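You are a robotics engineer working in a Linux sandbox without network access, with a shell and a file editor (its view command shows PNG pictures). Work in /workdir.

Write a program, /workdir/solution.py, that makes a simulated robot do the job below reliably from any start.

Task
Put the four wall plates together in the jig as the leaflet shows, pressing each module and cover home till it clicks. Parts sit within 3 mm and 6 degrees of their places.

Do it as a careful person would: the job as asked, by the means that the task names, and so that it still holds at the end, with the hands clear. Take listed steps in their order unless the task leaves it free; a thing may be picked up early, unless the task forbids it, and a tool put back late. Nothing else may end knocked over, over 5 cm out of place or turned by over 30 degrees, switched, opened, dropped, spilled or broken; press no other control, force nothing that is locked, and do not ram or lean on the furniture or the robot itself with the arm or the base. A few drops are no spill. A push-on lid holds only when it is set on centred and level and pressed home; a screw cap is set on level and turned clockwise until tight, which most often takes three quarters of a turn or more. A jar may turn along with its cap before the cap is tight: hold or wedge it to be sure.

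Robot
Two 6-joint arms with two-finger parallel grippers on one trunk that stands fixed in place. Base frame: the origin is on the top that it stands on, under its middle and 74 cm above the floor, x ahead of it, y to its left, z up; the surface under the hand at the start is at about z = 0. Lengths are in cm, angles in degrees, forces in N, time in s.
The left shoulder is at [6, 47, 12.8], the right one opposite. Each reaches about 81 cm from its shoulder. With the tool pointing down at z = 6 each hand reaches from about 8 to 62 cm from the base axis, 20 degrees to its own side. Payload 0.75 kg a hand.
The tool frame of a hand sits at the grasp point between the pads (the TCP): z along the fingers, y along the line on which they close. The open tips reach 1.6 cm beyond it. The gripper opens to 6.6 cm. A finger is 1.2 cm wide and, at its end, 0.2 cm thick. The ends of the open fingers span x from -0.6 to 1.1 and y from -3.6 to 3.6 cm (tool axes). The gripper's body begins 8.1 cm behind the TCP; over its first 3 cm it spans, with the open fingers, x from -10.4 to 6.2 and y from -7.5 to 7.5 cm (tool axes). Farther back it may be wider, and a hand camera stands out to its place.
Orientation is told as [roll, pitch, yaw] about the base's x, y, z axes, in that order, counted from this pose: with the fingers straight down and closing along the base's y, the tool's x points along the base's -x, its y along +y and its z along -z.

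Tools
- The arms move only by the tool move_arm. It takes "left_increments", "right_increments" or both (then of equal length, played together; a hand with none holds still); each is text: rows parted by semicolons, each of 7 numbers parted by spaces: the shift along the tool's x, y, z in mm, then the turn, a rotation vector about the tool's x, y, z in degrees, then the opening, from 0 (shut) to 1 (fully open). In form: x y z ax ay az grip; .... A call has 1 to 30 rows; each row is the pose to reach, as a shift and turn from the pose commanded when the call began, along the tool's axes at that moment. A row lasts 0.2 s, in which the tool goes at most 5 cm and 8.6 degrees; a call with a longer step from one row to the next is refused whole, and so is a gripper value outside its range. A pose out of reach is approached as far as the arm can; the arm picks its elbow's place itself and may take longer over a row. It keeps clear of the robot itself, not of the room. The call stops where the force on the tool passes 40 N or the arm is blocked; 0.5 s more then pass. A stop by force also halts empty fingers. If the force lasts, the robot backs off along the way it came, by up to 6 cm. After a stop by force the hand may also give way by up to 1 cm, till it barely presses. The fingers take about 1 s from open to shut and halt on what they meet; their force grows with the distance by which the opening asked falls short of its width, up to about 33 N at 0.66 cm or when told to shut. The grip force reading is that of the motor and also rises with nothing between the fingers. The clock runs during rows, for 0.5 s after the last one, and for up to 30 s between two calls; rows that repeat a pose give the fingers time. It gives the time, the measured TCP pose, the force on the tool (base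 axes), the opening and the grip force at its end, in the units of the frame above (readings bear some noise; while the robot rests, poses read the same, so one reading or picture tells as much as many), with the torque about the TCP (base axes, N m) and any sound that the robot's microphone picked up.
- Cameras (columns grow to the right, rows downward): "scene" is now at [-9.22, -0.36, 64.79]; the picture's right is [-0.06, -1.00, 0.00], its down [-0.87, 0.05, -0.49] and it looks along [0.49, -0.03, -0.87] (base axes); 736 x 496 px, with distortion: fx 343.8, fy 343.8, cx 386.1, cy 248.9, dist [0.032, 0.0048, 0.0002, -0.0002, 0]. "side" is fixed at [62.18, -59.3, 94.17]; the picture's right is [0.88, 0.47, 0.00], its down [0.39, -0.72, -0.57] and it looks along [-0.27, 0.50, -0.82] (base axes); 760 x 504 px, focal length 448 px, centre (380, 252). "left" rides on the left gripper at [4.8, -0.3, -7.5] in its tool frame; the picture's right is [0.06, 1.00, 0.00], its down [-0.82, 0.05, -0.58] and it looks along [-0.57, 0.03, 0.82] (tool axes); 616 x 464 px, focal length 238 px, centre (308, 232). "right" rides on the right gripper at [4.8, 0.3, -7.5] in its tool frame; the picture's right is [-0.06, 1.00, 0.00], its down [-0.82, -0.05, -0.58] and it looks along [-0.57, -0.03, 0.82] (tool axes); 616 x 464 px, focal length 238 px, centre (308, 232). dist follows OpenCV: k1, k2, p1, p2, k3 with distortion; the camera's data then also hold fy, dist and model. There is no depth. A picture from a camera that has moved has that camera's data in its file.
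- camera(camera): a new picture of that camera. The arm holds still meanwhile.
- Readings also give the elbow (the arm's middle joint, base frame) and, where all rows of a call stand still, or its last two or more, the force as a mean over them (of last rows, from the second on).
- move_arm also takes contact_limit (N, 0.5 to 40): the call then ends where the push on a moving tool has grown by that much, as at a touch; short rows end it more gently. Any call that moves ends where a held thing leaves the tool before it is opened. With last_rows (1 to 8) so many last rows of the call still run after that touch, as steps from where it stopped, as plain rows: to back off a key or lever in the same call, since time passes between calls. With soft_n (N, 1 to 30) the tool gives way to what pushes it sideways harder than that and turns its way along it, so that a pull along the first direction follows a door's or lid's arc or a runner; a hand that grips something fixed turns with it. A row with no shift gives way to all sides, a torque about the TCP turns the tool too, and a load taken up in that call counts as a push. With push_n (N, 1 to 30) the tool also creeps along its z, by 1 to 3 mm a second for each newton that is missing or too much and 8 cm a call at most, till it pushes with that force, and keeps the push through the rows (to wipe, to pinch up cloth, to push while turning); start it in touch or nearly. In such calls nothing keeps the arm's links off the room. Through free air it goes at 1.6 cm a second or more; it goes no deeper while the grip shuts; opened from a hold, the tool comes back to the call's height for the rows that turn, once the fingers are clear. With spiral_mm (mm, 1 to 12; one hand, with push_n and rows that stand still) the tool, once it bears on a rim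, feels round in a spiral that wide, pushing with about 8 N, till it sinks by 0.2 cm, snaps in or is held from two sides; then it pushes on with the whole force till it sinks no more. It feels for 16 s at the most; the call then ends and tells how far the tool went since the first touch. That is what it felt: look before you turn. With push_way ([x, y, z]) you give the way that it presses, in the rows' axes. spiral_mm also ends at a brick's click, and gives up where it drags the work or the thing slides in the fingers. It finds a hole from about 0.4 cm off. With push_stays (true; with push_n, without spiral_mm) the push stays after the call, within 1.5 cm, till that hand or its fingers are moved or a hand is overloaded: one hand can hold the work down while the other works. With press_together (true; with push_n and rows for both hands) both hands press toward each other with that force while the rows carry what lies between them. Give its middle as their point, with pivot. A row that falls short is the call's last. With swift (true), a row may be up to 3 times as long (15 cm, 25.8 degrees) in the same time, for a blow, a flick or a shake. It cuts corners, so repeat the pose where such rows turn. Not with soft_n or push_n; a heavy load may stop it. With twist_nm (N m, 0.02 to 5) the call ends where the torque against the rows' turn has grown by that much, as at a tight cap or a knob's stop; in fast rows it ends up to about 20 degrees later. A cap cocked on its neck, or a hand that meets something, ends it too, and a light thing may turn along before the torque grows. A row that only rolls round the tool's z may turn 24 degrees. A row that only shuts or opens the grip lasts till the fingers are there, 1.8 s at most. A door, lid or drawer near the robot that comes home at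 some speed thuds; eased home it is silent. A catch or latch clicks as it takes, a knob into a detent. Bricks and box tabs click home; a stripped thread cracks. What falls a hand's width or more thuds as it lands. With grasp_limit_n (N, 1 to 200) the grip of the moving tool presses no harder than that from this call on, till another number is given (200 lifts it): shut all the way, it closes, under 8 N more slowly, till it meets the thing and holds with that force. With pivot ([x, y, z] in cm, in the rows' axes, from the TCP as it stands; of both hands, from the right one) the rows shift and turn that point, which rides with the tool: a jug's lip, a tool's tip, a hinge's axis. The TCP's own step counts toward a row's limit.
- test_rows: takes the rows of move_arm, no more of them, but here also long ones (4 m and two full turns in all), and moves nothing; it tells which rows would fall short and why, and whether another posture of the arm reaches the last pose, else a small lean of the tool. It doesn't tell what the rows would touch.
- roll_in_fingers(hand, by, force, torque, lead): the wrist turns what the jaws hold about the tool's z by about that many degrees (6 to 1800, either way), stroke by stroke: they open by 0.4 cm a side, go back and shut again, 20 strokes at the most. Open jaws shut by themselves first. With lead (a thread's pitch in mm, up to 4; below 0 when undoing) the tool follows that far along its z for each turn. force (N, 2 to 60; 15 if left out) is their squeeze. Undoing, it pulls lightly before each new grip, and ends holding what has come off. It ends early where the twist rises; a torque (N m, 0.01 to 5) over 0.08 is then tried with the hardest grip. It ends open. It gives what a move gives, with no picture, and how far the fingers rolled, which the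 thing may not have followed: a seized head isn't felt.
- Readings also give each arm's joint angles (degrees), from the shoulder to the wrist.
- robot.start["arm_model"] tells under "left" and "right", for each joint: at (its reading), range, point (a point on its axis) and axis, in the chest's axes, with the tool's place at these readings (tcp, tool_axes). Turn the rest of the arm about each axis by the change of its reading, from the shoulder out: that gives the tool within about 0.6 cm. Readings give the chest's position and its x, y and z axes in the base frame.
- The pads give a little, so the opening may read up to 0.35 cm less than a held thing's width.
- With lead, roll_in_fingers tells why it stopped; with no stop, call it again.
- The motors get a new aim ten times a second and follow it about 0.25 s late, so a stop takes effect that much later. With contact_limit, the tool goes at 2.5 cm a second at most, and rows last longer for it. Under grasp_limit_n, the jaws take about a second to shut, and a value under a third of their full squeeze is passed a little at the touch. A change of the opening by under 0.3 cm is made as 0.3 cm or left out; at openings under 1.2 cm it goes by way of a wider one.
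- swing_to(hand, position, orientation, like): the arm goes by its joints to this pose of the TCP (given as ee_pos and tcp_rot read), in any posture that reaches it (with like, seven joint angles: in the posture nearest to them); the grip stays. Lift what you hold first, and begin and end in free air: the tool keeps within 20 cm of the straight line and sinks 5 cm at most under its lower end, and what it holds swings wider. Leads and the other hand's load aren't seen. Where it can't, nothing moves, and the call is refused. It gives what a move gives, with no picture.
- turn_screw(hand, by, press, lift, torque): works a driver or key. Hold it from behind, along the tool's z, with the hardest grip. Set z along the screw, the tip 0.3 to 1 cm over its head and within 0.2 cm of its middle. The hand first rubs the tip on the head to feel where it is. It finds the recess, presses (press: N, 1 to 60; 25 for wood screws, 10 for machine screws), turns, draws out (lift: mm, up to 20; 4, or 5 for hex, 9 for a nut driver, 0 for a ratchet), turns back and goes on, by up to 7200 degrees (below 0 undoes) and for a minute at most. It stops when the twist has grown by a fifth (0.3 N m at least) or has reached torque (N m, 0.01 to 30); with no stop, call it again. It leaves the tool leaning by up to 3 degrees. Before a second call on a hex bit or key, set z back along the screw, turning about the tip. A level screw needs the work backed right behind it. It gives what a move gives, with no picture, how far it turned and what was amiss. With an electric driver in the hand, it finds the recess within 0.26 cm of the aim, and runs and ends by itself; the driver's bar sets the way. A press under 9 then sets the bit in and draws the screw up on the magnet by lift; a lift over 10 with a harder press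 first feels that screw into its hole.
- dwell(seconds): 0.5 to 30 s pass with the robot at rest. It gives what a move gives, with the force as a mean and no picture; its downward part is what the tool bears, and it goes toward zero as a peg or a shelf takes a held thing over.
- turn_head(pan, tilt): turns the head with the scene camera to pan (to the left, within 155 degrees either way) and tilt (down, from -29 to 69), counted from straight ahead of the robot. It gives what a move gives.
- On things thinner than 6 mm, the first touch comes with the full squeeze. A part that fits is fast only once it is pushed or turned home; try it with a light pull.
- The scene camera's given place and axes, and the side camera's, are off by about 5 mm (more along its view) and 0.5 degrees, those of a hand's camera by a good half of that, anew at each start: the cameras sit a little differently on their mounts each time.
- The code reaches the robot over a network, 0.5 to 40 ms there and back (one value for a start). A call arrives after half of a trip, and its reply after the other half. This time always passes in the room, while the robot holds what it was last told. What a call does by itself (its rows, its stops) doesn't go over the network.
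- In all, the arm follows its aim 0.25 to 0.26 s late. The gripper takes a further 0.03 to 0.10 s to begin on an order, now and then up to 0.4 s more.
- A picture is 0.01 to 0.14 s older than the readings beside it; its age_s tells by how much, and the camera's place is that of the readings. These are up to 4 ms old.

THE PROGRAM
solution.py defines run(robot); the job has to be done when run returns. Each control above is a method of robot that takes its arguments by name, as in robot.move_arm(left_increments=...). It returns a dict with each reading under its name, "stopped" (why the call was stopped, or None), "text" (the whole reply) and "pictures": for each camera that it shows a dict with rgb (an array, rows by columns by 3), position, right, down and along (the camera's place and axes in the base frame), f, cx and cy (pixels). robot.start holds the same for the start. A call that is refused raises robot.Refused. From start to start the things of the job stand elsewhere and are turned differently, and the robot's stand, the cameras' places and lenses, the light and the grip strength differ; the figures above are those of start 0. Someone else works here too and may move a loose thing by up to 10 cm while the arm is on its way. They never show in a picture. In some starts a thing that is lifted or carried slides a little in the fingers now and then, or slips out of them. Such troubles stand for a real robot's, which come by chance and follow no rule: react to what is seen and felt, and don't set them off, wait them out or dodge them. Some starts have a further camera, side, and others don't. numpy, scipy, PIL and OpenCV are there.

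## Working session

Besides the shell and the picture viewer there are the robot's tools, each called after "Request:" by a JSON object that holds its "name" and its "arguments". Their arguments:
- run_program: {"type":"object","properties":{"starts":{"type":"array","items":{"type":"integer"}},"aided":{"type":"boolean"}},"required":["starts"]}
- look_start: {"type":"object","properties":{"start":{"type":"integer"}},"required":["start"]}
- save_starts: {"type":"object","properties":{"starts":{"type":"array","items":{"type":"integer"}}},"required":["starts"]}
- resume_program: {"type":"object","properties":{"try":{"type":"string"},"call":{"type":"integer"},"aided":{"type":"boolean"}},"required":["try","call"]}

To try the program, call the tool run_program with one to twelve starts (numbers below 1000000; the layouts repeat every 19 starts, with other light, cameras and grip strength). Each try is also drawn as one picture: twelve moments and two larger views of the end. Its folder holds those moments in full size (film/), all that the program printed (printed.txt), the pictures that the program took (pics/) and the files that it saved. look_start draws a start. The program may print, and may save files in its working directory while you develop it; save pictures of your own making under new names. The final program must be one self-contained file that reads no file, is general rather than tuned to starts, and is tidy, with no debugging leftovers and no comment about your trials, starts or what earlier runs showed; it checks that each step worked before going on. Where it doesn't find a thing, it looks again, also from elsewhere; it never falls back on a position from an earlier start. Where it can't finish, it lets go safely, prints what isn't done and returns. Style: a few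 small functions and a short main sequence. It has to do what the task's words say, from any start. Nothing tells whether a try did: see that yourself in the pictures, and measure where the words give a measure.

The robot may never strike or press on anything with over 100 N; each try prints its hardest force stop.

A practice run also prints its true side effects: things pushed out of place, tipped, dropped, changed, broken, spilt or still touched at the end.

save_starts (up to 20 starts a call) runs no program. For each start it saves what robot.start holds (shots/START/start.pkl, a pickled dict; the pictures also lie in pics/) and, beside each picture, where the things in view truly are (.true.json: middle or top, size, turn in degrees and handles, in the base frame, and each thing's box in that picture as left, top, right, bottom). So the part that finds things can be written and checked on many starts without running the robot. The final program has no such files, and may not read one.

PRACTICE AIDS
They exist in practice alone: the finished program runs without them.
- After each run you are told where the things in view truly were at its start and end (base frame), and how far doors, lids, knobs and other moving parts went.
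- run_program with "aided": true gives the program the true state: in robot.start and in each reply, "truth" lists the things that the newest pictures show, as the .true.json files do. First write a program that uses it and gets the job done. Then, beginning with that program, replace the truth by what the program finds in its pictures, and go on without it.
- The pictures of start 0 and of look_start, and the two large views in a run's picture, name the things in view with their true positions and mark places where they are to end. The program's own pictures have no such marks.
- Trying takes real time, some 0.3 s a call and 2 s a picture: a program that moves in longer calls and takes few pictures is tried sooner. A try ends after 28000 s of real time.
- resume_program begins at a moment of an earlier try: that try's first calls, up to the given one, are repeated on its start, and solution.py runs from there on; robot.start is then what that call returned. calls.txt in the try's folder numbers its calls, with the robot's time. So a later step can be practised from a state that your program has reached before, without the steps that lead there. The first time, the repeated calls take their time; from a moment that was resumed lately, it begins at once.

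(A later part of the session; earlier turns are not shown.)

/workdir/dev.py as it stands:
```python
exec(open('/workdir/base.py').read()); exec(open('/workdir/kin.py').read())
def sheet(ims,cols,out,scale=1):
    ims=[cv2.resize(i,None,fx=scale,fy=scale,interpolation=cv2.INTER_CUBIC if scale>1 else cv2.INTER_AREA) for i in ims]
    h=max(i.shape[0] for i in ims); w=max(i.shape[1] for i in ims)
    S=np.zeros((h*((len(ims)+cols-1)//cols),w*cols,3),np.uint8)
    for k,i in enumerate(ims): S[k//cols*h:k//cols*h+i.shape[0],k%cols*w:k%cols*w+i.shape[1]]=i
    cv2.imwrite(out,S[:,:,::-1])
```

```bash
cd /workdir; cat vis0.py parts.py jig.py armfit.py fing.py e3.py
```

```text
from dev import *
from scipy.optimize import least_squares
def T_(p,R):
    T=np.eye(4); T[:3,:3]=R; T[:3,3]=p; return T
def inv(T): return T_(-T[:3,:3].T@T[:3,3],T[:3,:3].T)
def ap(T,P): return P@T[:3,:3].T+T[:3,3]
def dT(x): return T_(x[:3],rv(x[3:6]))
def camT(P): 
    R=np.array([P['right'],P['down'],P['along']]).T; u,_,v=np.linalg.svd(R); return T_(P['position'],u@v)
def proj(P,X):
    z=np.maximum(X[...,2],.3); x=X[...,0]/z; y=X[...,1]/z
    if 'dist' in P:
        k=P['dist']; r=x*x+y*y; f=1+k[0]*r+k[1]*r*r+k[4]*r**3
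        x,y=x*f+2*k[2]*x*y+k[3]*(r+2*x*x),y*f+k[2]*(r+2*y*y)+2*k[3]*x*y
    return np.stack([P['f']*x+P['cx']-.5,P.get('fy',P['f'])*y+P['cy']-.5],-1)
def samp(img,uv):
    sh=uv.shape[:-1]; m=uv.reshape(sh[0],-1,2).astype(np.float32)
    return cv2.remap(img,m,None,cv2.INTER_LINEAR,borderMode=cv2.BORDER_REPLICATE).reshape(*sh,-1)
def prep(P): return cv2.GaussianBlur(P['rgb'].astype(np.float32),(0,0),.7)
def edges(img,uv,n,R,thr=.025):
    s=np.arange(-R-1,R+1.01,.5); t=np.stack([-n[:,1],n[:,0]],1)
    pr=sum(samp(img,uv[:,None]+s[None,:,None]*n[:,None]+k*t[:,None]) for k in(-1.5,0,1.5))/3
    g=np.linalg.norm(pr[:,2:]-pr[:,:-2],axis=2)/(pr.mean((1,2))[:,None]+40); s=s[1:-1]
    pk=(g[:,1:-1]>=g[:,:-2])&(g[:,1:-1]>g[:,2:])
    sc=np.where(pk,g[:,1:-1]*np.exp(-.5*(s[1:-1]/R)**2*2),0); i=sc.argmax(1)+1; k=np.arange(len(uv))
    a,b,c=g[k,i-1],g[k,i],g[k,i+1]; off=s[i]+.5*np.clip(.5*(a-c)/np.minimum(a-2*b+c,-1e-9),-1,1)
    return off,np.where(sc.max(1)>0,b,0)
def segpts(S,N):
    f=np.concatenate([(np.arange(n)+.5)/n for n in N]); i=np.repeat(np.arange(len(N)),N)
    d=S[i,1]-S[i,0]
    return S[i,0]+f[:,None]*d,d/np.linalg.norm(d,axis=1)[:,None]
def hidden(X,eye,B,eps=.02):
    d=eye-X; d=np.where(abs(d)<1e-9,1e-9,d)
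    a=(B[None,:,0]+eps-X[:,None])/d[:,None]; b=(B[None,:,1]-eps-X[:,None])/d[:,None]
    lo=np.minimum(a,b).max(2); hi=np.maximum(a,b).min(2)
    return ((lo<hi)&(hi>0)&(lo<1)).any(1)
def normals(P,T,X,D):
    uv=proj(P,ap(T,X)); t=proj(P,ap(T,X+.05*D))-uv; t/=np.linalg.norm(t,axis=1)[:,None]+1e-9
    return uv,np.stack([t[:,1],-t[:,0]],1)
def draw(P,uvs,scale=2,flip=True,box=None,gamma=.75):
    im=cv2.resize((255*(P['rgb']/255.)**gamma).astype(np.uint8),None,fx=scale,fy=scale,interpolation=cv2.INTER_CUBIC)
    for uv,col in uvs:
        for u in uv:
            if abs(u).max()<3000: cv2.circle(im,tuple(np.round(((u+.5)*scale-.5)*4).astype(int)),4,col,-1,cv2.LINE_AA,2)
    if box is not None: im=im[int(box[1]*scale):int(box[3]*scale),int(box[0]*scale):int(box[2]*scale)]
    return im[::-1,::-1] if flip else im
def mount(h):
    s=SIDE[h]; r=np.array([.0605*s,.9982,0]); a=np.array([-.574,.0347*s,.8181]); a/=np.linalg.norm(a); r-=a*(r@a); r/=np.linalg.norm(r)
    return T_([4.8,-.3*s,-7.55],np.array([r,np.cross(a,r),a]).T)
def rect(w,l,z,cx=0,cy=0):
    c=np.array([[cx+a*w/2,cy+b*l/2,z] for a,b in((-1,-1),(1,-1),(1,1),(-1,1))]); return [[c[i],c[(i+1)%4]] for i in range(4)]
def posts(w,l,z0,z1,cx=0,cy=0): return [[[cx+a*w/2,cy+b*l/2,z0],[cx+a*w/2,cy+b*l/2,z1]] for a in(-1,1) for b in(-1,1)]
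def box(w,l,z0,z1,cx=0,cy=0): return [[cx-w/2,cy-l/2,z0],[cx+w/2,cy+l/2,z1]]
def ring(w,l,wi,li,z0,z1,cx=0,cy=0):
    return [box((w-wi)/2,l,z0,z1,cx+s*(w+wi)/4,cy) for s in(-1,1)]+[box(w,(l-li)/2,z0,z1,cx,cy+s*(l+li)/4) for s in(-1,1)]
FING=np.array([[.81,0,1.6],[-.12,0,1.6],[.81,.15,1.6],[-2.26,.62,-4],[1.52,1.83,-2],[-2.9,.8,-5.7],[2.3,1.2,-5.2],[2.3,2.9,-5.2],[-2.9,2.9,-5.7]])
def fingermask(P,Tm,w,grow=4):
    m=np.zeros(P['rgb'].shape[:2],np.uint8)
    for s in(1,-1):
        uv=proj(P,ap(inv(Tm),(FING+[0,w/2,0])*[1,s,1]))
        cv2.fillConvexPoly(m,cv2.convexHull(np.round(uv).astype(np.int32)),1)
    return cv2.dilate(m,np.ones((2*grow+1,)*2,np.uint8))==0
def edgemaps(img,blur):
    gx=cv2.Sobel(img,-1,1,0)/8; gy=cv2.Sobel(img,-1,0,1)/8; k=(img.mean(2)+40)**2
    a,b,c=(gx*gx).sum(2)/k,(gx*gy).sum(2)/k,(gy*gy).sum(2)/k; tr=a+c; s=tr/(tr+.03**2)/(tr+1e-9)
    out=[]
    for t in np.arange(8)*np.pi/8:
        e=np.maximum(((a-c)*np.cos(2*t)+2*b*np.sin(2*t))*s,0)**2
        out.append(cv2.GaussianBlur(cv2.dilate(e,np.ones((blur,blur),np.uint8)),(0,0),blur/2.5))
    return np.array(out)
def inside(free,uv):
    i=np.round(uv).astype(int); H,W=free.shape; ok=(i[:,0]>2)&(i[:,0]<W-3)&(i[:,1]>2)&(i[:,1]<H-3)
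    return ok&free[np.clip(i[:,1],0,H-1),np.clip(i[:,0],0,W-1)]
def coarse(P,E,free,T,X,D,rng=36,rolls=np.arange(-6,7,1.5)):
    "T: model to camera. returns T turned about the camera"
    best=(-1,); H,W=free.shape; sh=np.stack(np.meshgrid(*[np.arange(-rng,rng+1,2)]*2),-1).reshape(-1,2)
    for ry in (-5,0,5):
      for rx in(-5,0,5):
        s=sh[(abs(sh)<=12).all(1)]
        for r in rolls:
            T1=T_([0,0,0],rv([rx,ry,r]))@T; uv,n=normals(P,T1,X,D); ok=inside(free,uv)&(ap(T1,X)[:,2]>1); uv,n=uv[ok],n[ok]
            b=np.round(np.arctan2(n[:,1],n[:,0])/np.pi*8).astype(int)%8; i=np.round(uv).astype(int)[None]+s[:,None]
            sc=E[b[None],np.clip(i[...,1],0,H-1),np.clip(i[...,0],0,W-1)].sum(1)/(len(uv)+20); k=sc.argmax()
            if sc[k]>best[0]: best=(sc[k],T1,s[k])
    _,T1,s=best
    return T_([0,0,0],rv(np.degrees([-s[1],s[0],0])/P['f']/1.15))@T1,best[0]
def jacpose(P,T,X,n):
    u0=proj(P,ap(T,X)); return np.stack([((proj(P,ap(T@dT(e*1e-3),X))-u0)*n).sum(1)*1e3 for e in np.eye(6)],1)
def refine(P,img,free,T,X,D,B,Rs=(8,6,4,3,2,2),sig=(1,1,1,8,8,8)):
    for R in Rs:
        uv,n=normals(P,T,X,D); ok=inside(free,uv)&~hidden(X,inv(T)[:3,3],B)&(ap(T,X)[:,2]>1)
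        off,st=edges(img,uv[ok],n[ok],R); J=jacpose(P,T,X[ok],n[ok]); x=np.zeros(6); w0=np.clip(st/.06,0,1)*(st>.02)
        for i in range(5):
            w=w0/(1+((off-J@x)/(R/4))**2); x=np.linalg.solve(J.T@(J*w[:,None])+np.diag(1/np.array(sig)**2),J.T@(w*off))
        T=T@dT(x)
    return T,(ok,uv[ok]+off[:,None]*n[ok],n[ok],w0,off-J@x)
from vis0 import *
import sys
V=pickle.load(open('tmp/v3.pkl','rb'))+pickle.load(open('tmp/v2.pkl','rb'))
cal={'left':[0.14,-0.01,0.13,-0.1,0.07,-0.04],'right':[0.07,0.08,0.13,-0.09,-0.55,0.17]}
off={'left':[1.01,-0.95,-1.13,-3.53,-1.07,0.66],'right':[-0.61,-0.91,-1.06,1.05,-0.35,-3.69]}; flex=np.array([0,.03,.63,1.06,-1.03,.47])
exec(open('armfit.py').read().split('for mode')[0].split("'rb'))")[1])
def frame(g):
    w,l,tf,bw,bl,sw,sl,dv,dz=g; H=2.; p=(sl+dv)/3
    S=rect(l,w,H)+rect(l,w,H-tf)+posts(l,w,H-tf,H)+rect(sl,sw,H)+rect(bl,bw,0)+posts(bl,bw,0,H-tf)+rect(sl,sw,0)
    B=ring(l,w,sl,sw,H-tf,H)+ring(bl,bw,sl,sw,0,H-tf)
    for s in(-1,1):
        B+=[box(dv,sw,0,H-dz,s*p/2)]
        for e in(-1,1): S+=[[[s*p/2+e*dv/2,-sw/2,H-dz],[s*p/2+e*dv/2,sw/2,H-dz]]]
    return np.array(S,float),np.array(B)
def module(g):
    w,d,bw,bd,bh,H=g
    return np.array(rect(d,w,H)+rect(d,w,bh)+posts(d,w,bh,H)+rect(bd,bw,0)+posts(bd,bw,0,bh),float),np.array([box(d,w,bh,H),box(bd,bw,0,bh)])
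def cover(g):
    w,l,sw,sl,t,H=g
    return np.array(rect(l,w,H)+rect(l,w,0)+posts(l,w,0,H)+rect(sl,sw,H)+rect(sl,sw,H-t),float),np.array(ring(l,w,sl,sw,H-t,H)+ring(l,w,l-.6,w-.6,0,H))
kinds={'frame':(frame,[5.2,9.8,.6,4.4,7.2,3.8,6.5,.3,.05]),'module':(module,[4.2,2.2,3.7,1.85,2.1,3.05]),'plate':(cover,[6,11,4.4,6.9,.5,1.2])}
truth=V[0]['truth']
for kind in sys.argv[1:]:
    model,g=kinds[kind]; g=np.array(g,float); S,B=model(g); N=np.maximum(2,(np.linalg.norm(S[:,1]-S[:,0],axis=1)/.2).astype(int)); O=[]
    X,D=segpts(S,N)
    for vi,v in enumerate(V):
        h=v['cam']
        if h not in SIDE: continue
        P=v['pic']; q,Tr=qread(h,v['read']); Tm=mount(h)@dT(np.array(cal[h])); Tc=Tr@inv(T_(*fk(h,q)))@T_(*fk(h,q+off[h]+grav(h,q)*flex))@Tm
        img=prep(P); free=fingermask(P,Tm,v['read'][h+'_width']); E=None
        for t in truth:
            if not t['name'].endswith(kind): continue
            if kind=='module': T=T_(t['centre'],Rz(t['yaw']-90)@Ry(85))@T_([0,0,-t['size'][2]/2],np.eye(3))
            else: T=T_(t['centre'],Rz(t['yaw']+90))@T_([0,0,-t['size'][2]/2],np.eye(3))
            T0=inv(Tc)@T; uv,n=normals(P,T0,X,D); dist=np.linalg.norm(T0[:3,3])
            if T0[2,3]<3 or dist>22 or inside(free,uv).mean()<.75: continue
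            if E is None: E=edgemaps(img,3)
            vis=~hidden(X,inv(T0)[:3,3],B); uv,n=uv[vis],n[vis]; ok=inside(free,uv); uv,n=uv[ok],n[ok]
            s=np.stack(np.meshgrid(*[np.arange(-16,17)]*2),-1).reshape(-1,2)
            b=np.round(np.arctan2(n[:,1],n[:,0])/np.pi*8).astype(int)%8; i=np.round(uv).astype(int)[None]+s[:,None]
            s=s[E[b[None],np.clip(i[...,1],0,463),np.clip(i[...,0],0,615)].sum(1).argmax()]
            T1=T_([s[0]*T0[2,3]/P['f'],s[1]*T0[2,3]/P['f'],0],np.eye(3))@T0
            O.append(dict(P=P,img=img,free=free,T=T1,Tc=Tc,Tw=T,name=t['name'],dist=dist))
    for rnd in range(5):
        S,B=model(g); X,D=segpts(S,N)
        for o in O: o['T'],o['M']=refine(o['P'],o['img'],o['free'],o['T'],X,D,B,(4,3,3,2) if rnd<2 else (2,2),sig=(.05,.05,.05,.5,.5,.5))
        good=[o for o in O if np.median(abs(o['M'][4]))<(.8 if rnd<2 else .45)]; n=len(g); g0=np.array(kinds[kind][1])
        def res(p):
            X,_=segpts(model(p[:n])[0],N); out=[(p[:n]-g0)/np.r_[1,.001,np.ones(n-2)] if kind!='module' else (p[:n]-g0)/np.r_[.001,np.ones(n-1)]]
            for k,o in enumerate(good):
                ok,m,nn,w,_=o['M']; out.append(((proj(o['P'],ap(o['T']@dT(p[n+6*k:n+6+6*k]),X[ok]))-m)*nn).sum(1)*w)
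            return np.concatenate(out)
        r=least_squares(res,np.r_[g,np.zeros(6*len(good))],loss='cauchy',f_scale=.5,max_nfev=5); g=r.x[:n]
        for k,o in enumerate(good): o['T']=o['T']@dT(r.x[n+6*k:n+6+6*k])
        print(kind,np.round(g,3).tolist(),len(good),len(O),np.median(abs(r.fun)))
    O.sort(key=lambda o:o['dist']); ims=[]
    for o in O[:12]:
        Tw=o['Tc']@o['T']; print(o['name'],'%.1f'%o['dist'],'%.2f'%np.median(abs(o['M'][4])),Tw[:3,3]-o['Tw'][:3,3],torv(Tw[:3,:3]@o['Tw'][:3,:3].T),'range ratio %.3f'%(np.linalg.norm(o['T'][:3,3])/o['dist']))
        uv=proj(o['P'],ap(o['T'],X[o['M'][0]])); a=np.maximum(uv.min(0)-8,0); b=uv.max(0)+8
        ims.append(draw(o['P'],[(uv,(255,0,0))],min(420/(b-a).max(),6),True,(*a,*b)))
    sheet(ims[:8],4,f'tmp/{kind}.png')
from vis0 import *
V=pickle.load(open('tmp/v3.pkl','rb'))
cal={'left':[0.14,-0.01,0.13,-0.1,0.07,-0.04],'right':[0.07,0.08,0.13,-0.09,-0.55,0.17]}
def model(g):
    w,l,pw,pl,pitch=g[:5]; H=g[5]
    S=rect(w,l,0); B=[]
    for k in(-1.5,-.5,.5,1.5): S+=rect(pw,pl,0,0,k*pitch); B+=ring(w,pitch,pw,pl,-H,0,0,k*pitch)
    S+=posts(w,l,-H,0)
    return np.array(S,float),np.array(B)
g=np.array([13.4,33.6,7.3,4.7,8.4,2.4]); 
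S,B=model(g); N=np.maximum(2,(np.linalg.norm(S[:,1]-S[:,0],axis=1)/.5).astype(int))
idx=[i for i in list(range(1,3))+list(range(9,46)) if i not in range(26,31)]
Tj=T_([30.5,0,2.4],np.eye(3)); Ts={}
for i in idx:
    v=V[i]; h=v['cam']; P=v['pic']; v['img']=prep(P); v['Tm']=mount(h)@dT(np.array(cal[h])); v['free']=fingermask(P,v['Tm'],v['read'][h+'_width'])
    v['Tt']=T_(v['read'][h+'_ee_pos'],rpy2R(v['read'][h+'_tcp_rot']))
for rnd in range(5):
    S,B=model(g); X,D=segpts(S,N); M={}
    for i in idx:
        v=V[i]; P=v['pic']
        if rnd in(0,2):
            T=inv(v['Tt']@v['Tm'])@Tj; vis=~hidden(X,inv(T)[:3,3],B)
            Ts[i],sc=coarse(P,edgemaps(v['img'],5),v['free'],T,X[vis],D[vis])
        Ts[i],M[i]=refine(P,v['img'],v['free'],Ts[i],X,D,B,(12,10,8,6,4,3) if rnd<3 else (3,2))
    good=[i for i in idx if np.median(abs(M[i][4]))<(1.5 if rnd<2 else .4)]
    def res(p):
        gg=np.r_[p[:4],g[4],p[4]]; X,_=segpts(model(gg)[0],N); out=[]
        for k,i in enumerate(good):
            ok,m,n,w,_=M[i]; out.append(((proj(V[i]['pic'],ap(Ts[i]@dT(p[5+6*k:11+6*k]),X[ok]))-m)*n).sum(1)*w)
        return np.concatenate(out+[[p[4]-2.4]])
    r=least_squares(res,np.r_[g[:4],g[5],np.zeros(6*len(good))],loss='cauchy',f_scale=.5,max_nfev=6); g=np.r_[r.x[:4],g[4],r.x[4]]
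    for k,i in enumerate(good): Ts[i]=Ts[i]@dT(r.x[5+6*k:11+6*k])
    print(g,len(good),np.median(abs(r.fun)))
for i in idx:
    v=V[i]; Tt=Tj@inv(Ts[i])@inv(v['Tm']); print(i,v['cam'],i in good,M[i][0].sum(),'%.2f'%np.median(abs(M[i][4])),v['Tt'][:3,3],R2rpy(v['Tt'][:3,:3]),Tt[:3,3]-v['Tt'][:3,3],torv(Tt[:3,:3]@v['Tt'][:3,:3].T))
pickle.dump([(V[i]['cam'],V[i]['read'],inv(Ts[i])@inv(V[i]['Tm'])) for i in good],open('tmp/jigposes.pkl','wb'))
sheet([draw(V[i]['pic'],[(proj(V[i]['pic'],ap(Ts[i],X[M[i][0]])),(255,0,0))],1.3) for i in(9,10,15,21)],2,'tmp/a.png')
from vis0 import *
O=pickle.load(open('tmp/jigposes.pkl','rb'))
def qread(h,r):
    q=q6(h,r[h+'_joint angles']); T=T_(r[h+'_ee_pos'],rpy2R(r[h+'_tcp_rot']))
    return q,T
def grav(h,q):
    p,R,P,A=chain(h,q); W=P[3]; E=P[2]; S=P[0]
    ms=[(.8,(S+E)/2,2),(.75,(E+W)/2,3),(.15,W+R[:,2]*5,5),(.6,p-R@[1,0,10],6)]
    t=np.zeros(6)
    for m,c,n in ms:
        for j in range(n): t[j]+=A[j]@np.cross(c-P[j],[0,0,-9.81*m])/100
    return t
for mode in range(4):
    def res(p,show=False):
        Tj=T_([p[0],p[1],2.4],Rz(p[2])); out=[]
        for h,r,T in O:
            k=0 if h=='left' else 1; q,Tr=qread(h,r); d=p[4+6*k:10+6*k].copy()
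            if mode>=1: d=d+grav(h,q)*p[16:22]
            if mode>=3: d=d+np.tanh(grav(h,q)/.03)*p[34:40]
            Tm=Tr@inv(T_(*fk(h,q)))@T_(*fk(h,q+d))
            if mode>=2: Tm=Tm@dT(p[22+6*k:28+6*k])
            T=T.copy(); T[:3,3]*=p[3]; To=Tj@T
            e=np.r_[To[:3,3]-Tm[:3,3],torv(To[:3,:3]@Tm[:3,:3].T)]
            if show: print(h,q,e,grav(h,q))
            out.append(e/[.05,.05,.05,.15,.15,.15])
        return np.r_[np.concatenate(out),p[4:16]/2,p[16:22]/3,p[22:34]/np.tile([.2,.2,.2,.5,.5,.5],2),p[34:40]/1]
    p=np.zeros(40); p[0]=30; p[3]=1
    r=least_squares(res,p,loss='soft_l1'); p=r.x
    e=r.fun[:6*len(O)].reshape(-1,6)*[.05,.05,.05,.15,.15,.15]
    print(mode,'jig',p[:3],'scale %.4f'%p[3],'off',p[4:16],'flex',p[16:22],'tool',p[22:34],'play',p[34:],'rms',e.std(0))
res(p,1)
from vis0 import *
V=pickle.load(open('tmp/v3.pkl','rb'))
obs=[(0 if v['cam']=='left' else 1,v['cam'],v['read'][v['cam']+'_width'],v['pic']) for i,v in enumerate(V) if i in(2,3,4,5,25,26,27,28)]
for s in range(1,19):
    S=pickle.load(open(f'shots/{s}/start.pkl','rb'))
    for k,h in enumerate(SIDE): obs.append((2*s+k,h,6.6,S['pictures'][h]))
def model(g,w):
    T1=[g[0],g[1],1.6];T2=[g[2],g[1],1.6];T3=[g[0],g[3],1.6];B2=[g[4],g[5],-4.];B3=[g[6],g[7],-2.]
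    S=np.array([[T1,T2],[T2,B2],[T3,B3],[T1,T3]],float)+[0,w/2,0]
    return np.concatenate([S,S*[1,-1,1]])
N=[8,25,25,3]*2
g=np.array([.5,0,-.5,.25,-2.4,.4,1.7,1.6]); x=np.zeros((38,6))
for it,R in enumerate([16,12,8,5,3,3]):
    M=[]
    for k,h,w,P in obs:
        X,D=segpts(model(g,w),N); T=inv(mount(h)@dT(x[k])); uv,n=normals(P,T,X,D)
        img=np.log(prep(P).mean(2,keepdims=True)+5); img=(np.clip(img,0,np.log(85))*100).astype(np.float32)
        off,st=edges(img,uv,n,R); M.append((uv+off[:,None]*n,n,st>.02))
    def res(p):
        g=p[:8]; x=p[8:].reshape(-1,6); out=[(x/[.2,.2,.2,.3,.3,.3]).ravel()*.5]
        for (k,h,w,P),(m,n,ok) in zip(obs,M):
            X,D=segpts(model(g,w),N); out.append((((proj(P,ap(inv(mount(h)@dT(x[k])),X))-m)*n).sum(1)*ok))
        return np.concatenate(out)
    r=least_squares(res,np.r_[g,x.ravel()],loss='soft_l1',f_scale=.5,max_nfev=8); g=r.x[:8]; x=r.x[8:].reshape(-1,6)
    print(g,np.median(abs(r.fun[228:])))
print(x.mean(0),x.std(0)); print(x[:6])
ims=[]
for k,h,w,P in [obs[0],obs[3],obs[6],obs[20]]:
    X,D=segpts(model(g,w),N); ims.append(draw(P,[(proj(P,ap(inv(mount(h)@dT(x[k])),X)),(255,0,0))],3,False,(170,150,450,330)))
sheet(ims,2,'tmp/a.png')
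def run(robot):
    b=Rec(robot); D=rpy2R([0,0,0]); rng=np.random.default_rng(0)
    A={h:Arm(b,h) for h in SIDE}; L,Rr=A['left'],A['right']
    def show(tag,a,r):
        qc=ik(a.h,a.p,a.R); print(tag,'t',r['t'],'p-cmd',np.array(r[a.h+'_ee_pos'])-a.p,'q-qc',a.q()-qc,'F',r[a.h+'_wrist_force'],r['stopped'],'dt %.1f'%b.dt, time.strftime('%X'))
    try:
        show('swing',Rr,Rr.swing([30,-45,22],D)); show('swing',L,L.swing([30,10,12],D))
        for i in range(3): show('swing same',L,L.swing([30,10,12],D))
        show('swing near',L,L.swing([30,10,10],D))
        q0=ik('left',L.p,L.R); L.toq(q0-[.1,.7,.5,0,0,0])
        for i in range(8): show('zero',L,L.to(L.p))
        for i in range(3): show('zero10',L,L.to(L.p,hold=10))
        for i in range(10): show('w+.1',L,L.toq(ik('left',L.p,L.R)+[.1,0,0,0,0,0]))
        for i in range(10): show('w-.1',L,L.toq(ik('left',L.p,L.R)-[.1,0,0,0,0,0]))
        for i in range(3):
            L.to([30,10,14]); show('down fast',L,L.to([30,10,11],n=1))
        for i in range(3):
            L.to([30,10,14]); show('down slow',L,L.to([30,10,11],n=10))
        L.to([25,10,8],g=0,hold=5)
        for z in (6,5,4,3,2,1,0,-1,-2,0,2,4,6): show('press z=%d'%z,L,L.to([25,10,z],hold=2))
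        r=L.to([25,10,2],contact_limit=4); show('contact',L,r); print(r['text'])
        L.p=np.array(r['left_ee_pos']); show('up 3 from read',L,L.to(L.p+[0,0,3])); L.swing([25,10,7],D)
        L.to([25,10,5]); r=L.to(L.p,hold=14,push_n=20); show('push20',L,r); print(r['text'])
        show('zero',L,L.to(L.p)); show('up 3',L,L.to(L.p+[0,0,3])); L.swing([25,10,10],D)
    finally: b.save()
```

View /workdir/start0/pics/000_scene.png

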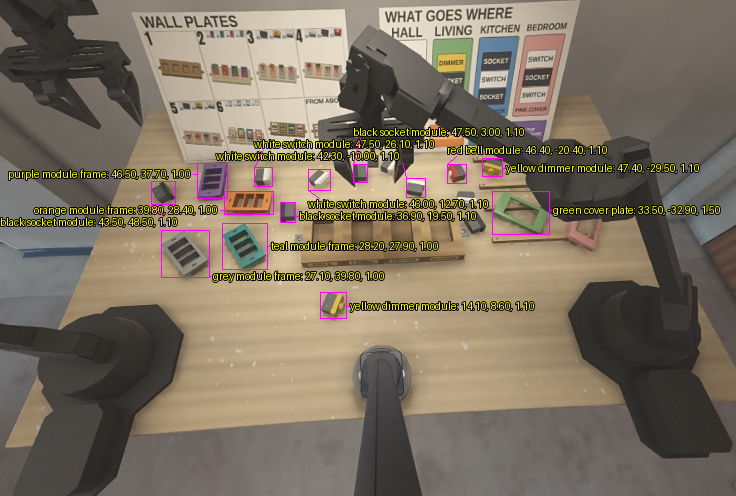

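```bash
cd /workdir; cat > /tmp/s1.py <<'E'
import sys; sys.path.insert(0,'/workdir')
from dev import *
V=pickle.load(open('tmp/v3.pkl','rb'))
print(len(V)); 
for i,v in enumerate(V): print(i,v['cam'],v['read'].get(v['cam']+'_ee_pos'),v['read'].get(v['cam']+'_tcp_rot'),v['read'].get(v['cam']+'_width'))
sheet([V[0]['pic']['rgb']],1,'tmp/a.png',2)
V=pickle.load(open('tmp/v2.pkl','rb'))
for i,v in enumerate(V): print(i,v['cam'],v['read'].get(v['cam']+'_ee_pos'),v['read'].get(v['cam']+'_tcp_rot'),v['read'].get(v['cam']+'_width'))
E
python3 /tmp/s1.py; ls pics runs runs/*
```

```text
59
0 scene None None None
1 left [29.71, 8.65, 9.23] [1.1, 0.8, -0.3] 6.6
2 left [29.74, 8.33, 10.12] [2.1, 1.1, -0.3] 6.6
3 left [29.69, 8.33, 10.28] [2.1, 1.2, -0.3] 5.3
4 left [29.68, 8.33, 10.36] [2.2, 1.3, -0.3] 4.0
5 left [29.75, 8.3, 10.38] [2.1, 1.1, -0.3] 2.6
6 left [29.74, 8.29, 10.43] [2.0, 1.2, -0.3] 1.3
7 left [29.74, 8.27, 10.47] [2.0, 1.2, -0.3] 0.0
8 left [29.73, 8.25, 10.51] [1.8, 1.2, -0.2] 6.54
9 left [26.97, 4.31, 19.08] [1.2, 0.7, -0.3] 6.54
10 left [29.64, 12.02, 5.88] [1.6, 1.1, 0.0] 6.54
11 left [29.45, 4.43, 6.2] [1.2, 0.7, -0.3] 6.54
12 left [29.78, -2.59, 6.0] [1.3, 0.7, -0.3] 6.54
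13 left [29.77, 14.05, 10.94] [-0.1, 1.7, -59.8] 6.54
14 left [29.9, 12.55, 11.32] [-1.2, 0.5, -119.2] 6.54
15 left [33.5, 8.15, 13.18] [-1.6, -0.4, -160.0] 6.54
16 left [30.09, 12.18, 10.7] [0.0, 2.0, -60.3] 6.54
17 left [27.99, 6.45, 11.22] [1.3, -0.5, 49.8] 6.54
18 left [28.01, 6.38, 11.22] [0.6, -1.1, 89.7] 6.54
19 left [27.65, 8.2, 13.21] [1.4, 25.7, 0.8] 6.54
20 left [27.85, 12.3, 8.89] [1.7, -23.7, -0.6] 6.54
21 left [29.77, 20.09, 11.18] [-0.5, -29.0, -69.6] 6.54
22 left [29.79, 20.04, 9.72] [0.6, -54.3, -61.3] 6.54
23 left [29.75, 20.46, 11.4] [-0.2, 0.9, -60.0] 6.54
24 right [29.75, -8.57, 9.24] [-1.1, 0.6, 0.1] 6.6
25 right [29.82, -8.58, 9.98] [-2.2, 1.5, 0.1] 6.6
26 right [29.77, -8.54, 10.08] [-2.3, 1.4, 0.1] 5.3
27 right [29.85, -8.39, 10.24] [-1.7, 1.0, 0.1] 4.0
28 right [29.76, -8.49, 10.32] [-2.0, 1.2, 0.1] 2.6
29 right [29.75, -8.45, 10.36] [-1.9, 1.3, 0.1] 1.3
30 right [29.84, -8.36, 10.37] [-1.6, 1.0, 0.1] 0.0
31 right [29.79, -8.38, 10.43] [-1.7, 1.1, 0.1] 6.6
32 right [26.97, -4.33, 18.98] [-1.1, 0.6, 0.2] 6.6
33 right [29.85, -12.01, 5.95] [-1.3, 0.9, -0.2] 6.6
34 right [29.74, -4.67, 6.03] [-1.1, 0.7, 0.1] 6.6
35 right [29.85, 2.42, 5.98] [-1.3, 0.7, 0.1] 6.6
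36 right [29.7, -14.01, 10.89] [0.2, 1.6, 59.6] 6.6
37 right [29.85, -12.53, 11.28] [1.1, 0.7, 119.3] 6.6
38 right [33.52, -8.22, 13.14] [1.4, -0.3, 159.8] 6.6
39 right [30.1, -12.22, 10.82] [0.1, 1.9, 60.4] 6.6
40 right [27.98, -6.46, 11.14] [-1.2, -0.4, -49.7] 6.6
41 right [27.86, -6.44, 11.17] [-0.7, -1.3, -89.7] 6.6
42 right [27.64, -8.25, 13.22] [-1.4, 25.5, -0.9] 6.6
43 right [27.94, -12.17, 8.88] [-1.6, -23.7, 0.4] 6.6
44 right [29.88, -19.97, 11.32] [0.5, -28.9, 69.8] 6.6
45 right [29.85, -19.99, 9.82] [-1.0, -54.3, 61.5] 6.6
46 right [29.66, -20.53, 11.39] [0.2, 1.0, 59.8] 6.6
47 left [41.48, 26.43, 16.03] [0.9, -33.3, -0.6] 6.54
48 left [51.65, 28.08, 21.05] [0.6, -33.6, -0.5] 6.54
49 left [51.69, 18.31, 20.84] [1.0, -33.6, -0.9] 6.54
50 left [51.77, 10.33, 20.82] [1.2, -33.6, -1.0] 6.54
51 left [48.86, 10.28, 11.05] [1.9, -33.2, -1.0] 6.54
52 left [49.06, 19.93, 11.52] [1.4, -33.4, -0.6] 6.54
53 left [48.87, 29.96, 11.67] [1.0, -33.4, -0.5] 6.54
54 right [31.81, -10.46, 21.01] [1.7, -48.7, 88.3] 6.6
55 scene None None None
56 side None None None
57 right [31.81, -10.37, 21.07] [1.7, -48.9, 88.4] 6.6
58 right [31.85, -10.33, 21.11] [1.6, -49.0, 88.6] 6.6
0 right [26.95, 0.25, 12.48] [1.0, -0.4, -0.1] 6.6
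1 right [29.93, -4.04, 5.93] [0.0, 0.1, 0.2] 6.6
2 right [18.87, 6.53, 11.72] [0.6, -0.8, -0.1] 6.6
3 right [18.93, 6.52, 11.72] [0.6, -1.0, -0.2] 6.6
4 right [18.93, 6.54, 11.72] [0.6, -1.0, -0.1] 6.6
5 right [33.11, -32.6, 13.27] [0.9, 0.5, 0.2] 6.6
6 right [32.73, -33.14, 5.8] [-0.5, 0.5, -32.4] 6.6
7 right [45.36, -20.22, 6.27] [0.2, -0.7, 0.1] 6.6
8 left [28.07, 27.99, 11.82] [0.2, 0.0, 0.3] 6.6
9 left [27.96, 27.86, 4.88] [0.0, 0.2, 32.8] 6.6
10 left [27.95, 28.21, 4.73] [0.1, 0.6, -57.0] 6.6
11 left [42.21, 19.94, 20.06] [-0.2, -35.1, 0.5] 6.6
12 scene None None None
pics:

runs:
002_start0
003_start0
004_start0
004_start15
004_start16

runs/002_start0:
calls.txt
film
film.png
log.pkl
pics
printed.txt
solution.py

runs/003_start0:
calls.txt
film
film.png
log.pkl
pics
printed.txt
solution.py

runs/004_start0:
calls.txt
film
film.png
log.pkl
pics
printed.txt
solution.py

runs/004_start15:
calls.txt
film
film.png
log.pkl
pics
printed.txt
solution.py

runs/004_start16:
calls.txt
film
film.png
log.pkl
pics
printed.txt
solution.py
```

View /workdir/tmp/a.png

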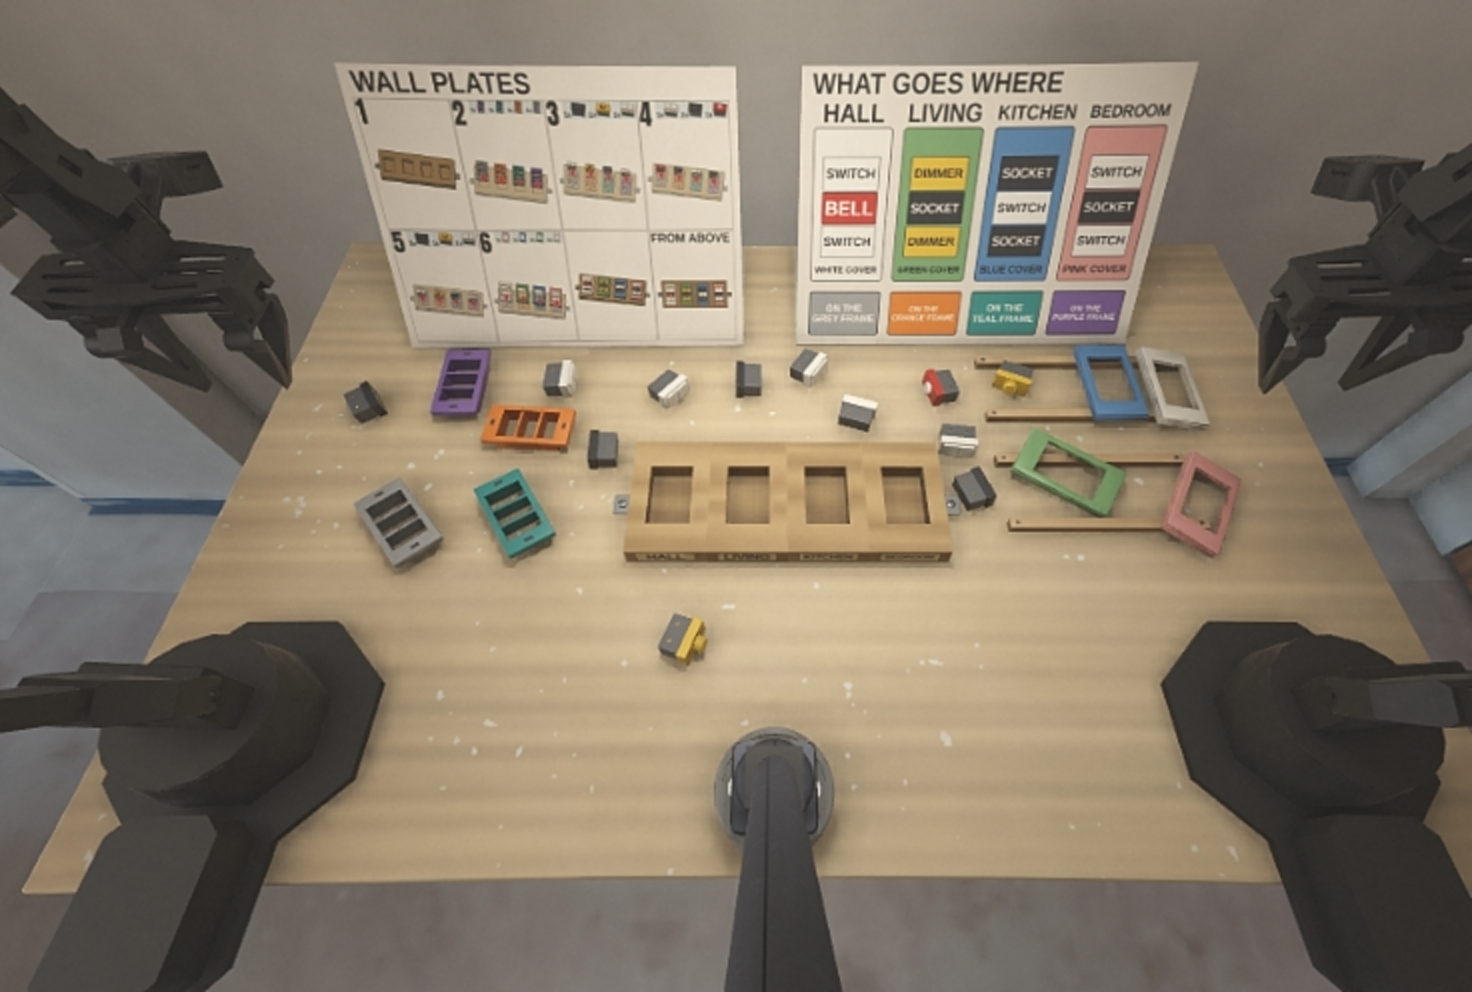

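View /workdir/tmp/module.png

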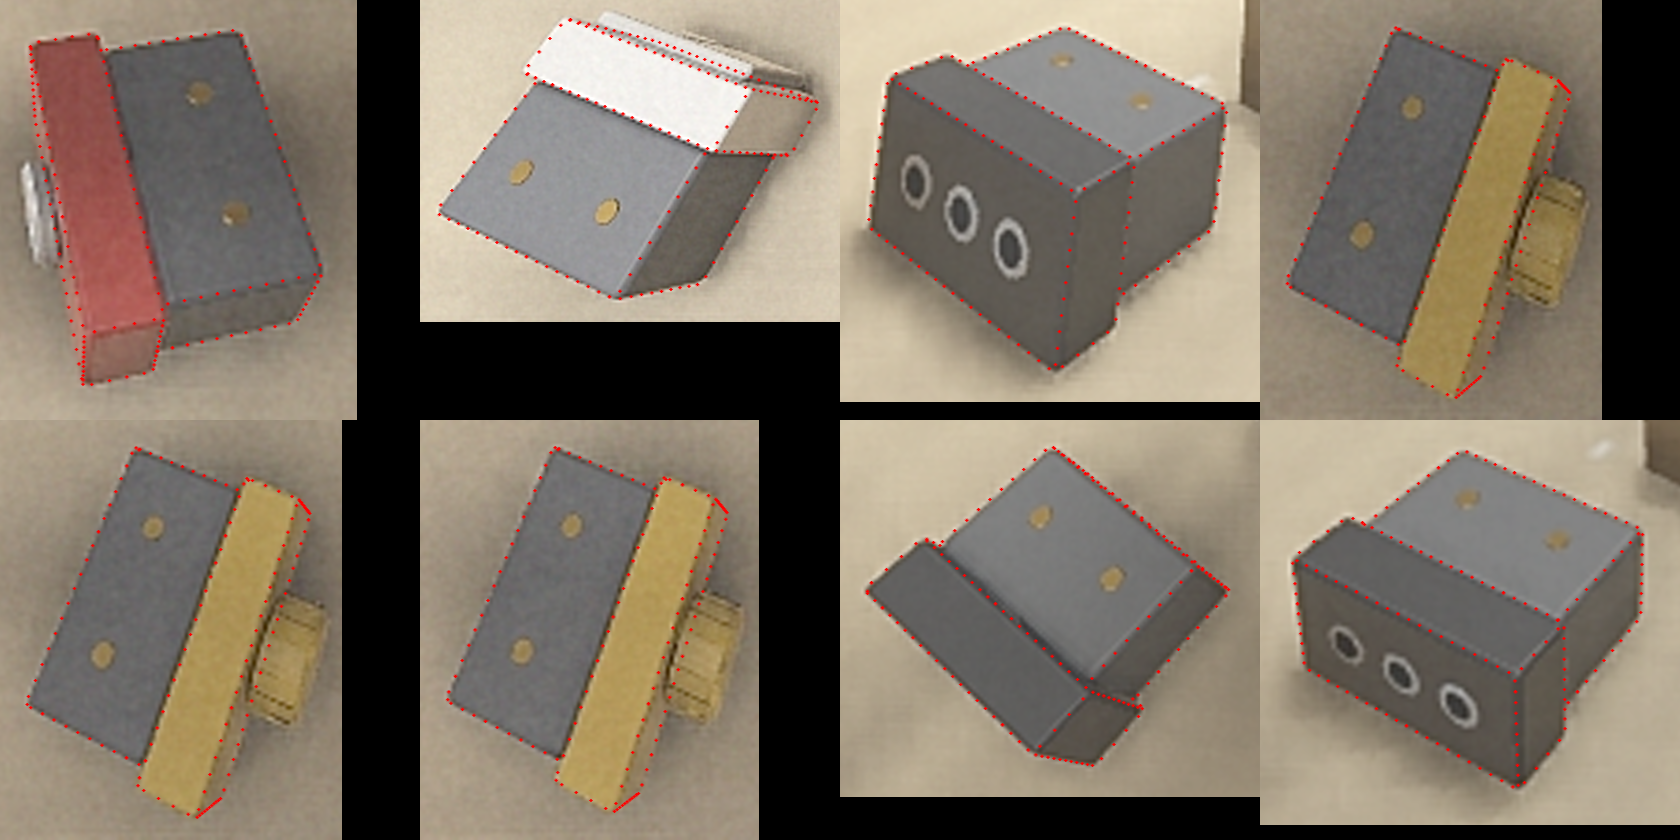

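View /workdir/tmp/frame.png

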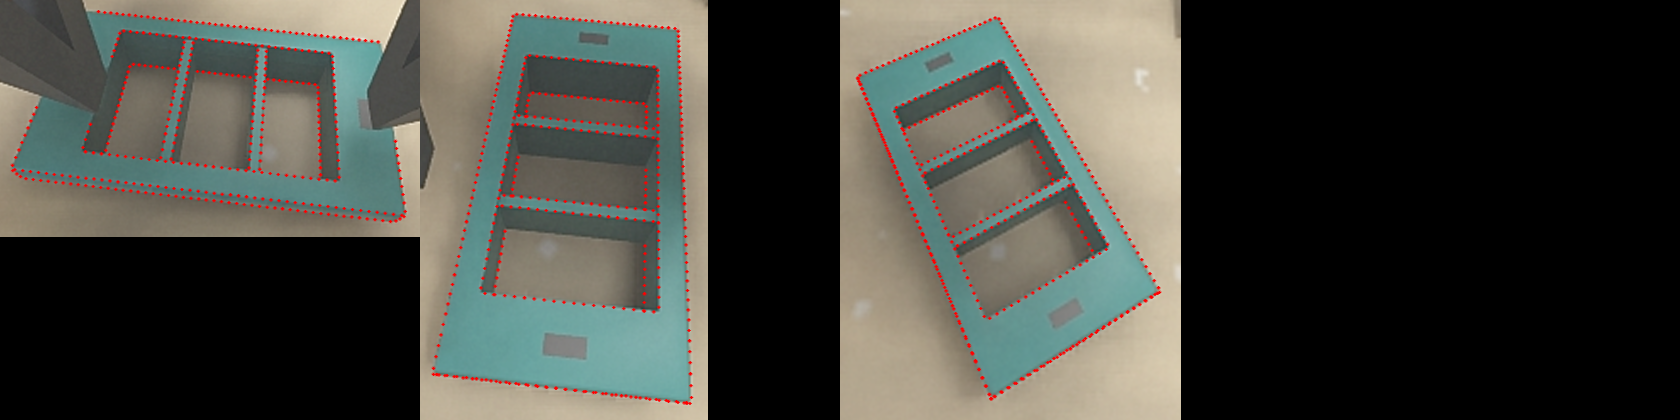

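```bash
cd /workdir; df -h . | tail -1; du -sh runs/*; ls runs/002_start0/pics | head -8; head -12 runs/002_start0/calls.txt | cut -c1-200; cat > /tmp/s2.py <<'E'
import sys; sys.path.insert(0,'/workdir')
from dev import *
S,log=pickle.load(open('runs/003_start0/log.pkl','rb'))
print(S.keys()); print({k:v for k,v in S['pictures']['scene'].items() if k!='rgb'}); print({k:v for k,v in S['pictures']['left'].items() if k!='rgb'})
seen=set()
for n,k,r in log:
    if n not in seen: seen.add(n); print(n,list(r.keys()),list(r.get('pictures',{})))
T=[r['text'] for n,k,r in log if n=='test_rows']; print(len(T)); print(T[0][:900]); print(T[-1][:900]); print([k for n,k,r in log if n=='test_rows'][0])
print(json.load(open('shots/0/pics/000_scene.true.json'))if 0 else open('shots/0/pics/000_scene.true.json').read()[:500])
ims=[pickle.load(open(f'shots/{s}/start.pkl','rb'))['pictures']['scene']['rgb'][90:400,60:700] for s in range(1,13)]
sheet(ims,3,'tmp/a.png',.85)
E
python3 /tmp/s2.py
```

```text
/dev/vda        252G  1.7G   80G   3% /
27M	runs/002_start0
84M	runs/003_start0
9.9M	runs/004_start0
9.9M	runs/004_start15
9.8M	runs/004_start16
000_left.json
000_left.png
000_right.json
000_right.png
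000_scene.json
000_scene.png
000_side.json
000_side.png
1 1.4 s move_arm
2 2.1 s move_arm
3 2.8 s move_arm
4 3.5 s move_arm
5 4.2 s move_arm
6 4.2 s camera
7 5.3 s move_arm
8 6.0 s move_arm
9 6.0 s camera
10 7.2 s move_arm
11 8.9 s move_arm
12 9.6 s move_arm
dict_keys(['stopped', 'text', 't', 'left_ee_pos', 'left_tcp_rot', 'left_wrist_force', 'left_ft_torque', 'left_width', 'left_grasp_force', 'left_joint angles', 'left_elbow', 'right_ee_pos', 'right_tcp_rot', 'right_wrist_force', 'right_ft_torque', 'right_width', 'right_grasp_force', 'right_joint angles', 'right_elbow', 'chest position', 'chest axes', 'head pan, tilt', 'truth', 'pictures', 'arm_model'])
{'position': array([-9.22, -0.36, 64.79]), 'right': array([-0.06, -1.  ,  0.  ]), 'down': array([-0.87,  0.05, -0.49]), 'along': array([ 0.49, -0.03, -0.87]), 'f': 343.8, 'cx': 386.1, 'cy': 248.9, 'fy': 343.8, 'dist': array([ 0.03,  0.  ,  0.  , -0.  ,  0.  ]), 'model': 'radial', 'age_s': 0.08}
{'position': array([34.16, 40.86, 33.73]), 'right': array([-0.06,  1.  ,  0.  ]), 'down': array([0.83, 0.05, 0.56]), 'along': array([ 0.56,  0.04, -0.83]), 'f': 238.5, 'cx': 308.0, 'cy': 232.0, 'age_s': 0.098}
swing_to ['stopped', 'text', 't', 'left_ee_pos', 'left_tcp_rot', 'left_wrist_force', 'left_ft_torque', 'left_width', 'left_grasp_force', 'left_joint angles', 'left_elbow', 'right_ee_pos', 'right_tcp_rot', 'right_wrist_force', 'right_ft_torque', 'right_width', 'right_grasp_force', 'right_joint angles', 'right_elbow', 'chest position', 'chest axes', 'head pan, tilt', 'truth', 'pictures', 'cmd'] []
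turn_head ['stopped', 'text', 't', 'left_ee_pos', 'left_tcp_rot', 'left_wrist_force', 'left_ft_torque', 'left_width', 'left_grasp_force', 'left_joint angles', 'left_elbow', 'right_ee_pos', 'right_tcp_rot', 'right_wrist_force', 'right_ft_torque', 'right_width', 'right_grasp_force', 'right_joint angles', 'right_elbow', 'chest position', 'chest axes', 'head pan, tilt', 'truth', 'pictures'] []
camera ['stopped', 'text', 'taken', 'truth', 'pictures'] ['scene']
move_arm ['stopped', 'text', 't', 'left_ee_pos', 'left_tcp_rot', 'left_wrist_force', 'left_ft_torque', 'left_width', 'left_grasp_force', 'left_joint angles', 'left_elbow', 'right_ee_pos', 'right_tcp_rot', 'right_wrist_force', 'right_ft_torque', 'right_width', 'right_grasp_force', 'right_joint angles', 'right_elbow', "left joints allow a turn about the tool's z of", 'chest position', 'chest axes', 'head pan, tilt', 'truth', 'pictures', 'cmd'] []
dwell ['stopped', 'text', 't', 'left_ee_pos', 'left_tcp_rot', 'left_wrist_force', 'left_mean force', 'left_ft_torque', 'left_width', 'left_grasp_force', 'left_joint angles', 'left_elbow', 'right_ee_pos', 'right_tcp_rot', 'right_wrist_force', 'right_mean force', 'right_ft_torque', 'right_width', 'right_grasp_force', 'right_joint angles', 'right_elbow', 'chest position', 'chest axes', 'head pan, tilt', 'truth', 'pictures'] []
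0Traceback (most recent call last):
  File "/tmp/s2.py", line 8, in <module>
    T=[r['text'] for n,k,r in log if n=='test_rows']; print(len(T)); print(T[0][:900]); print(T[-1][:900]); print([k for n,k,r in log if n=='test_rows'][0])
                                                                           ~^^^
IndexError: list index out of range
```

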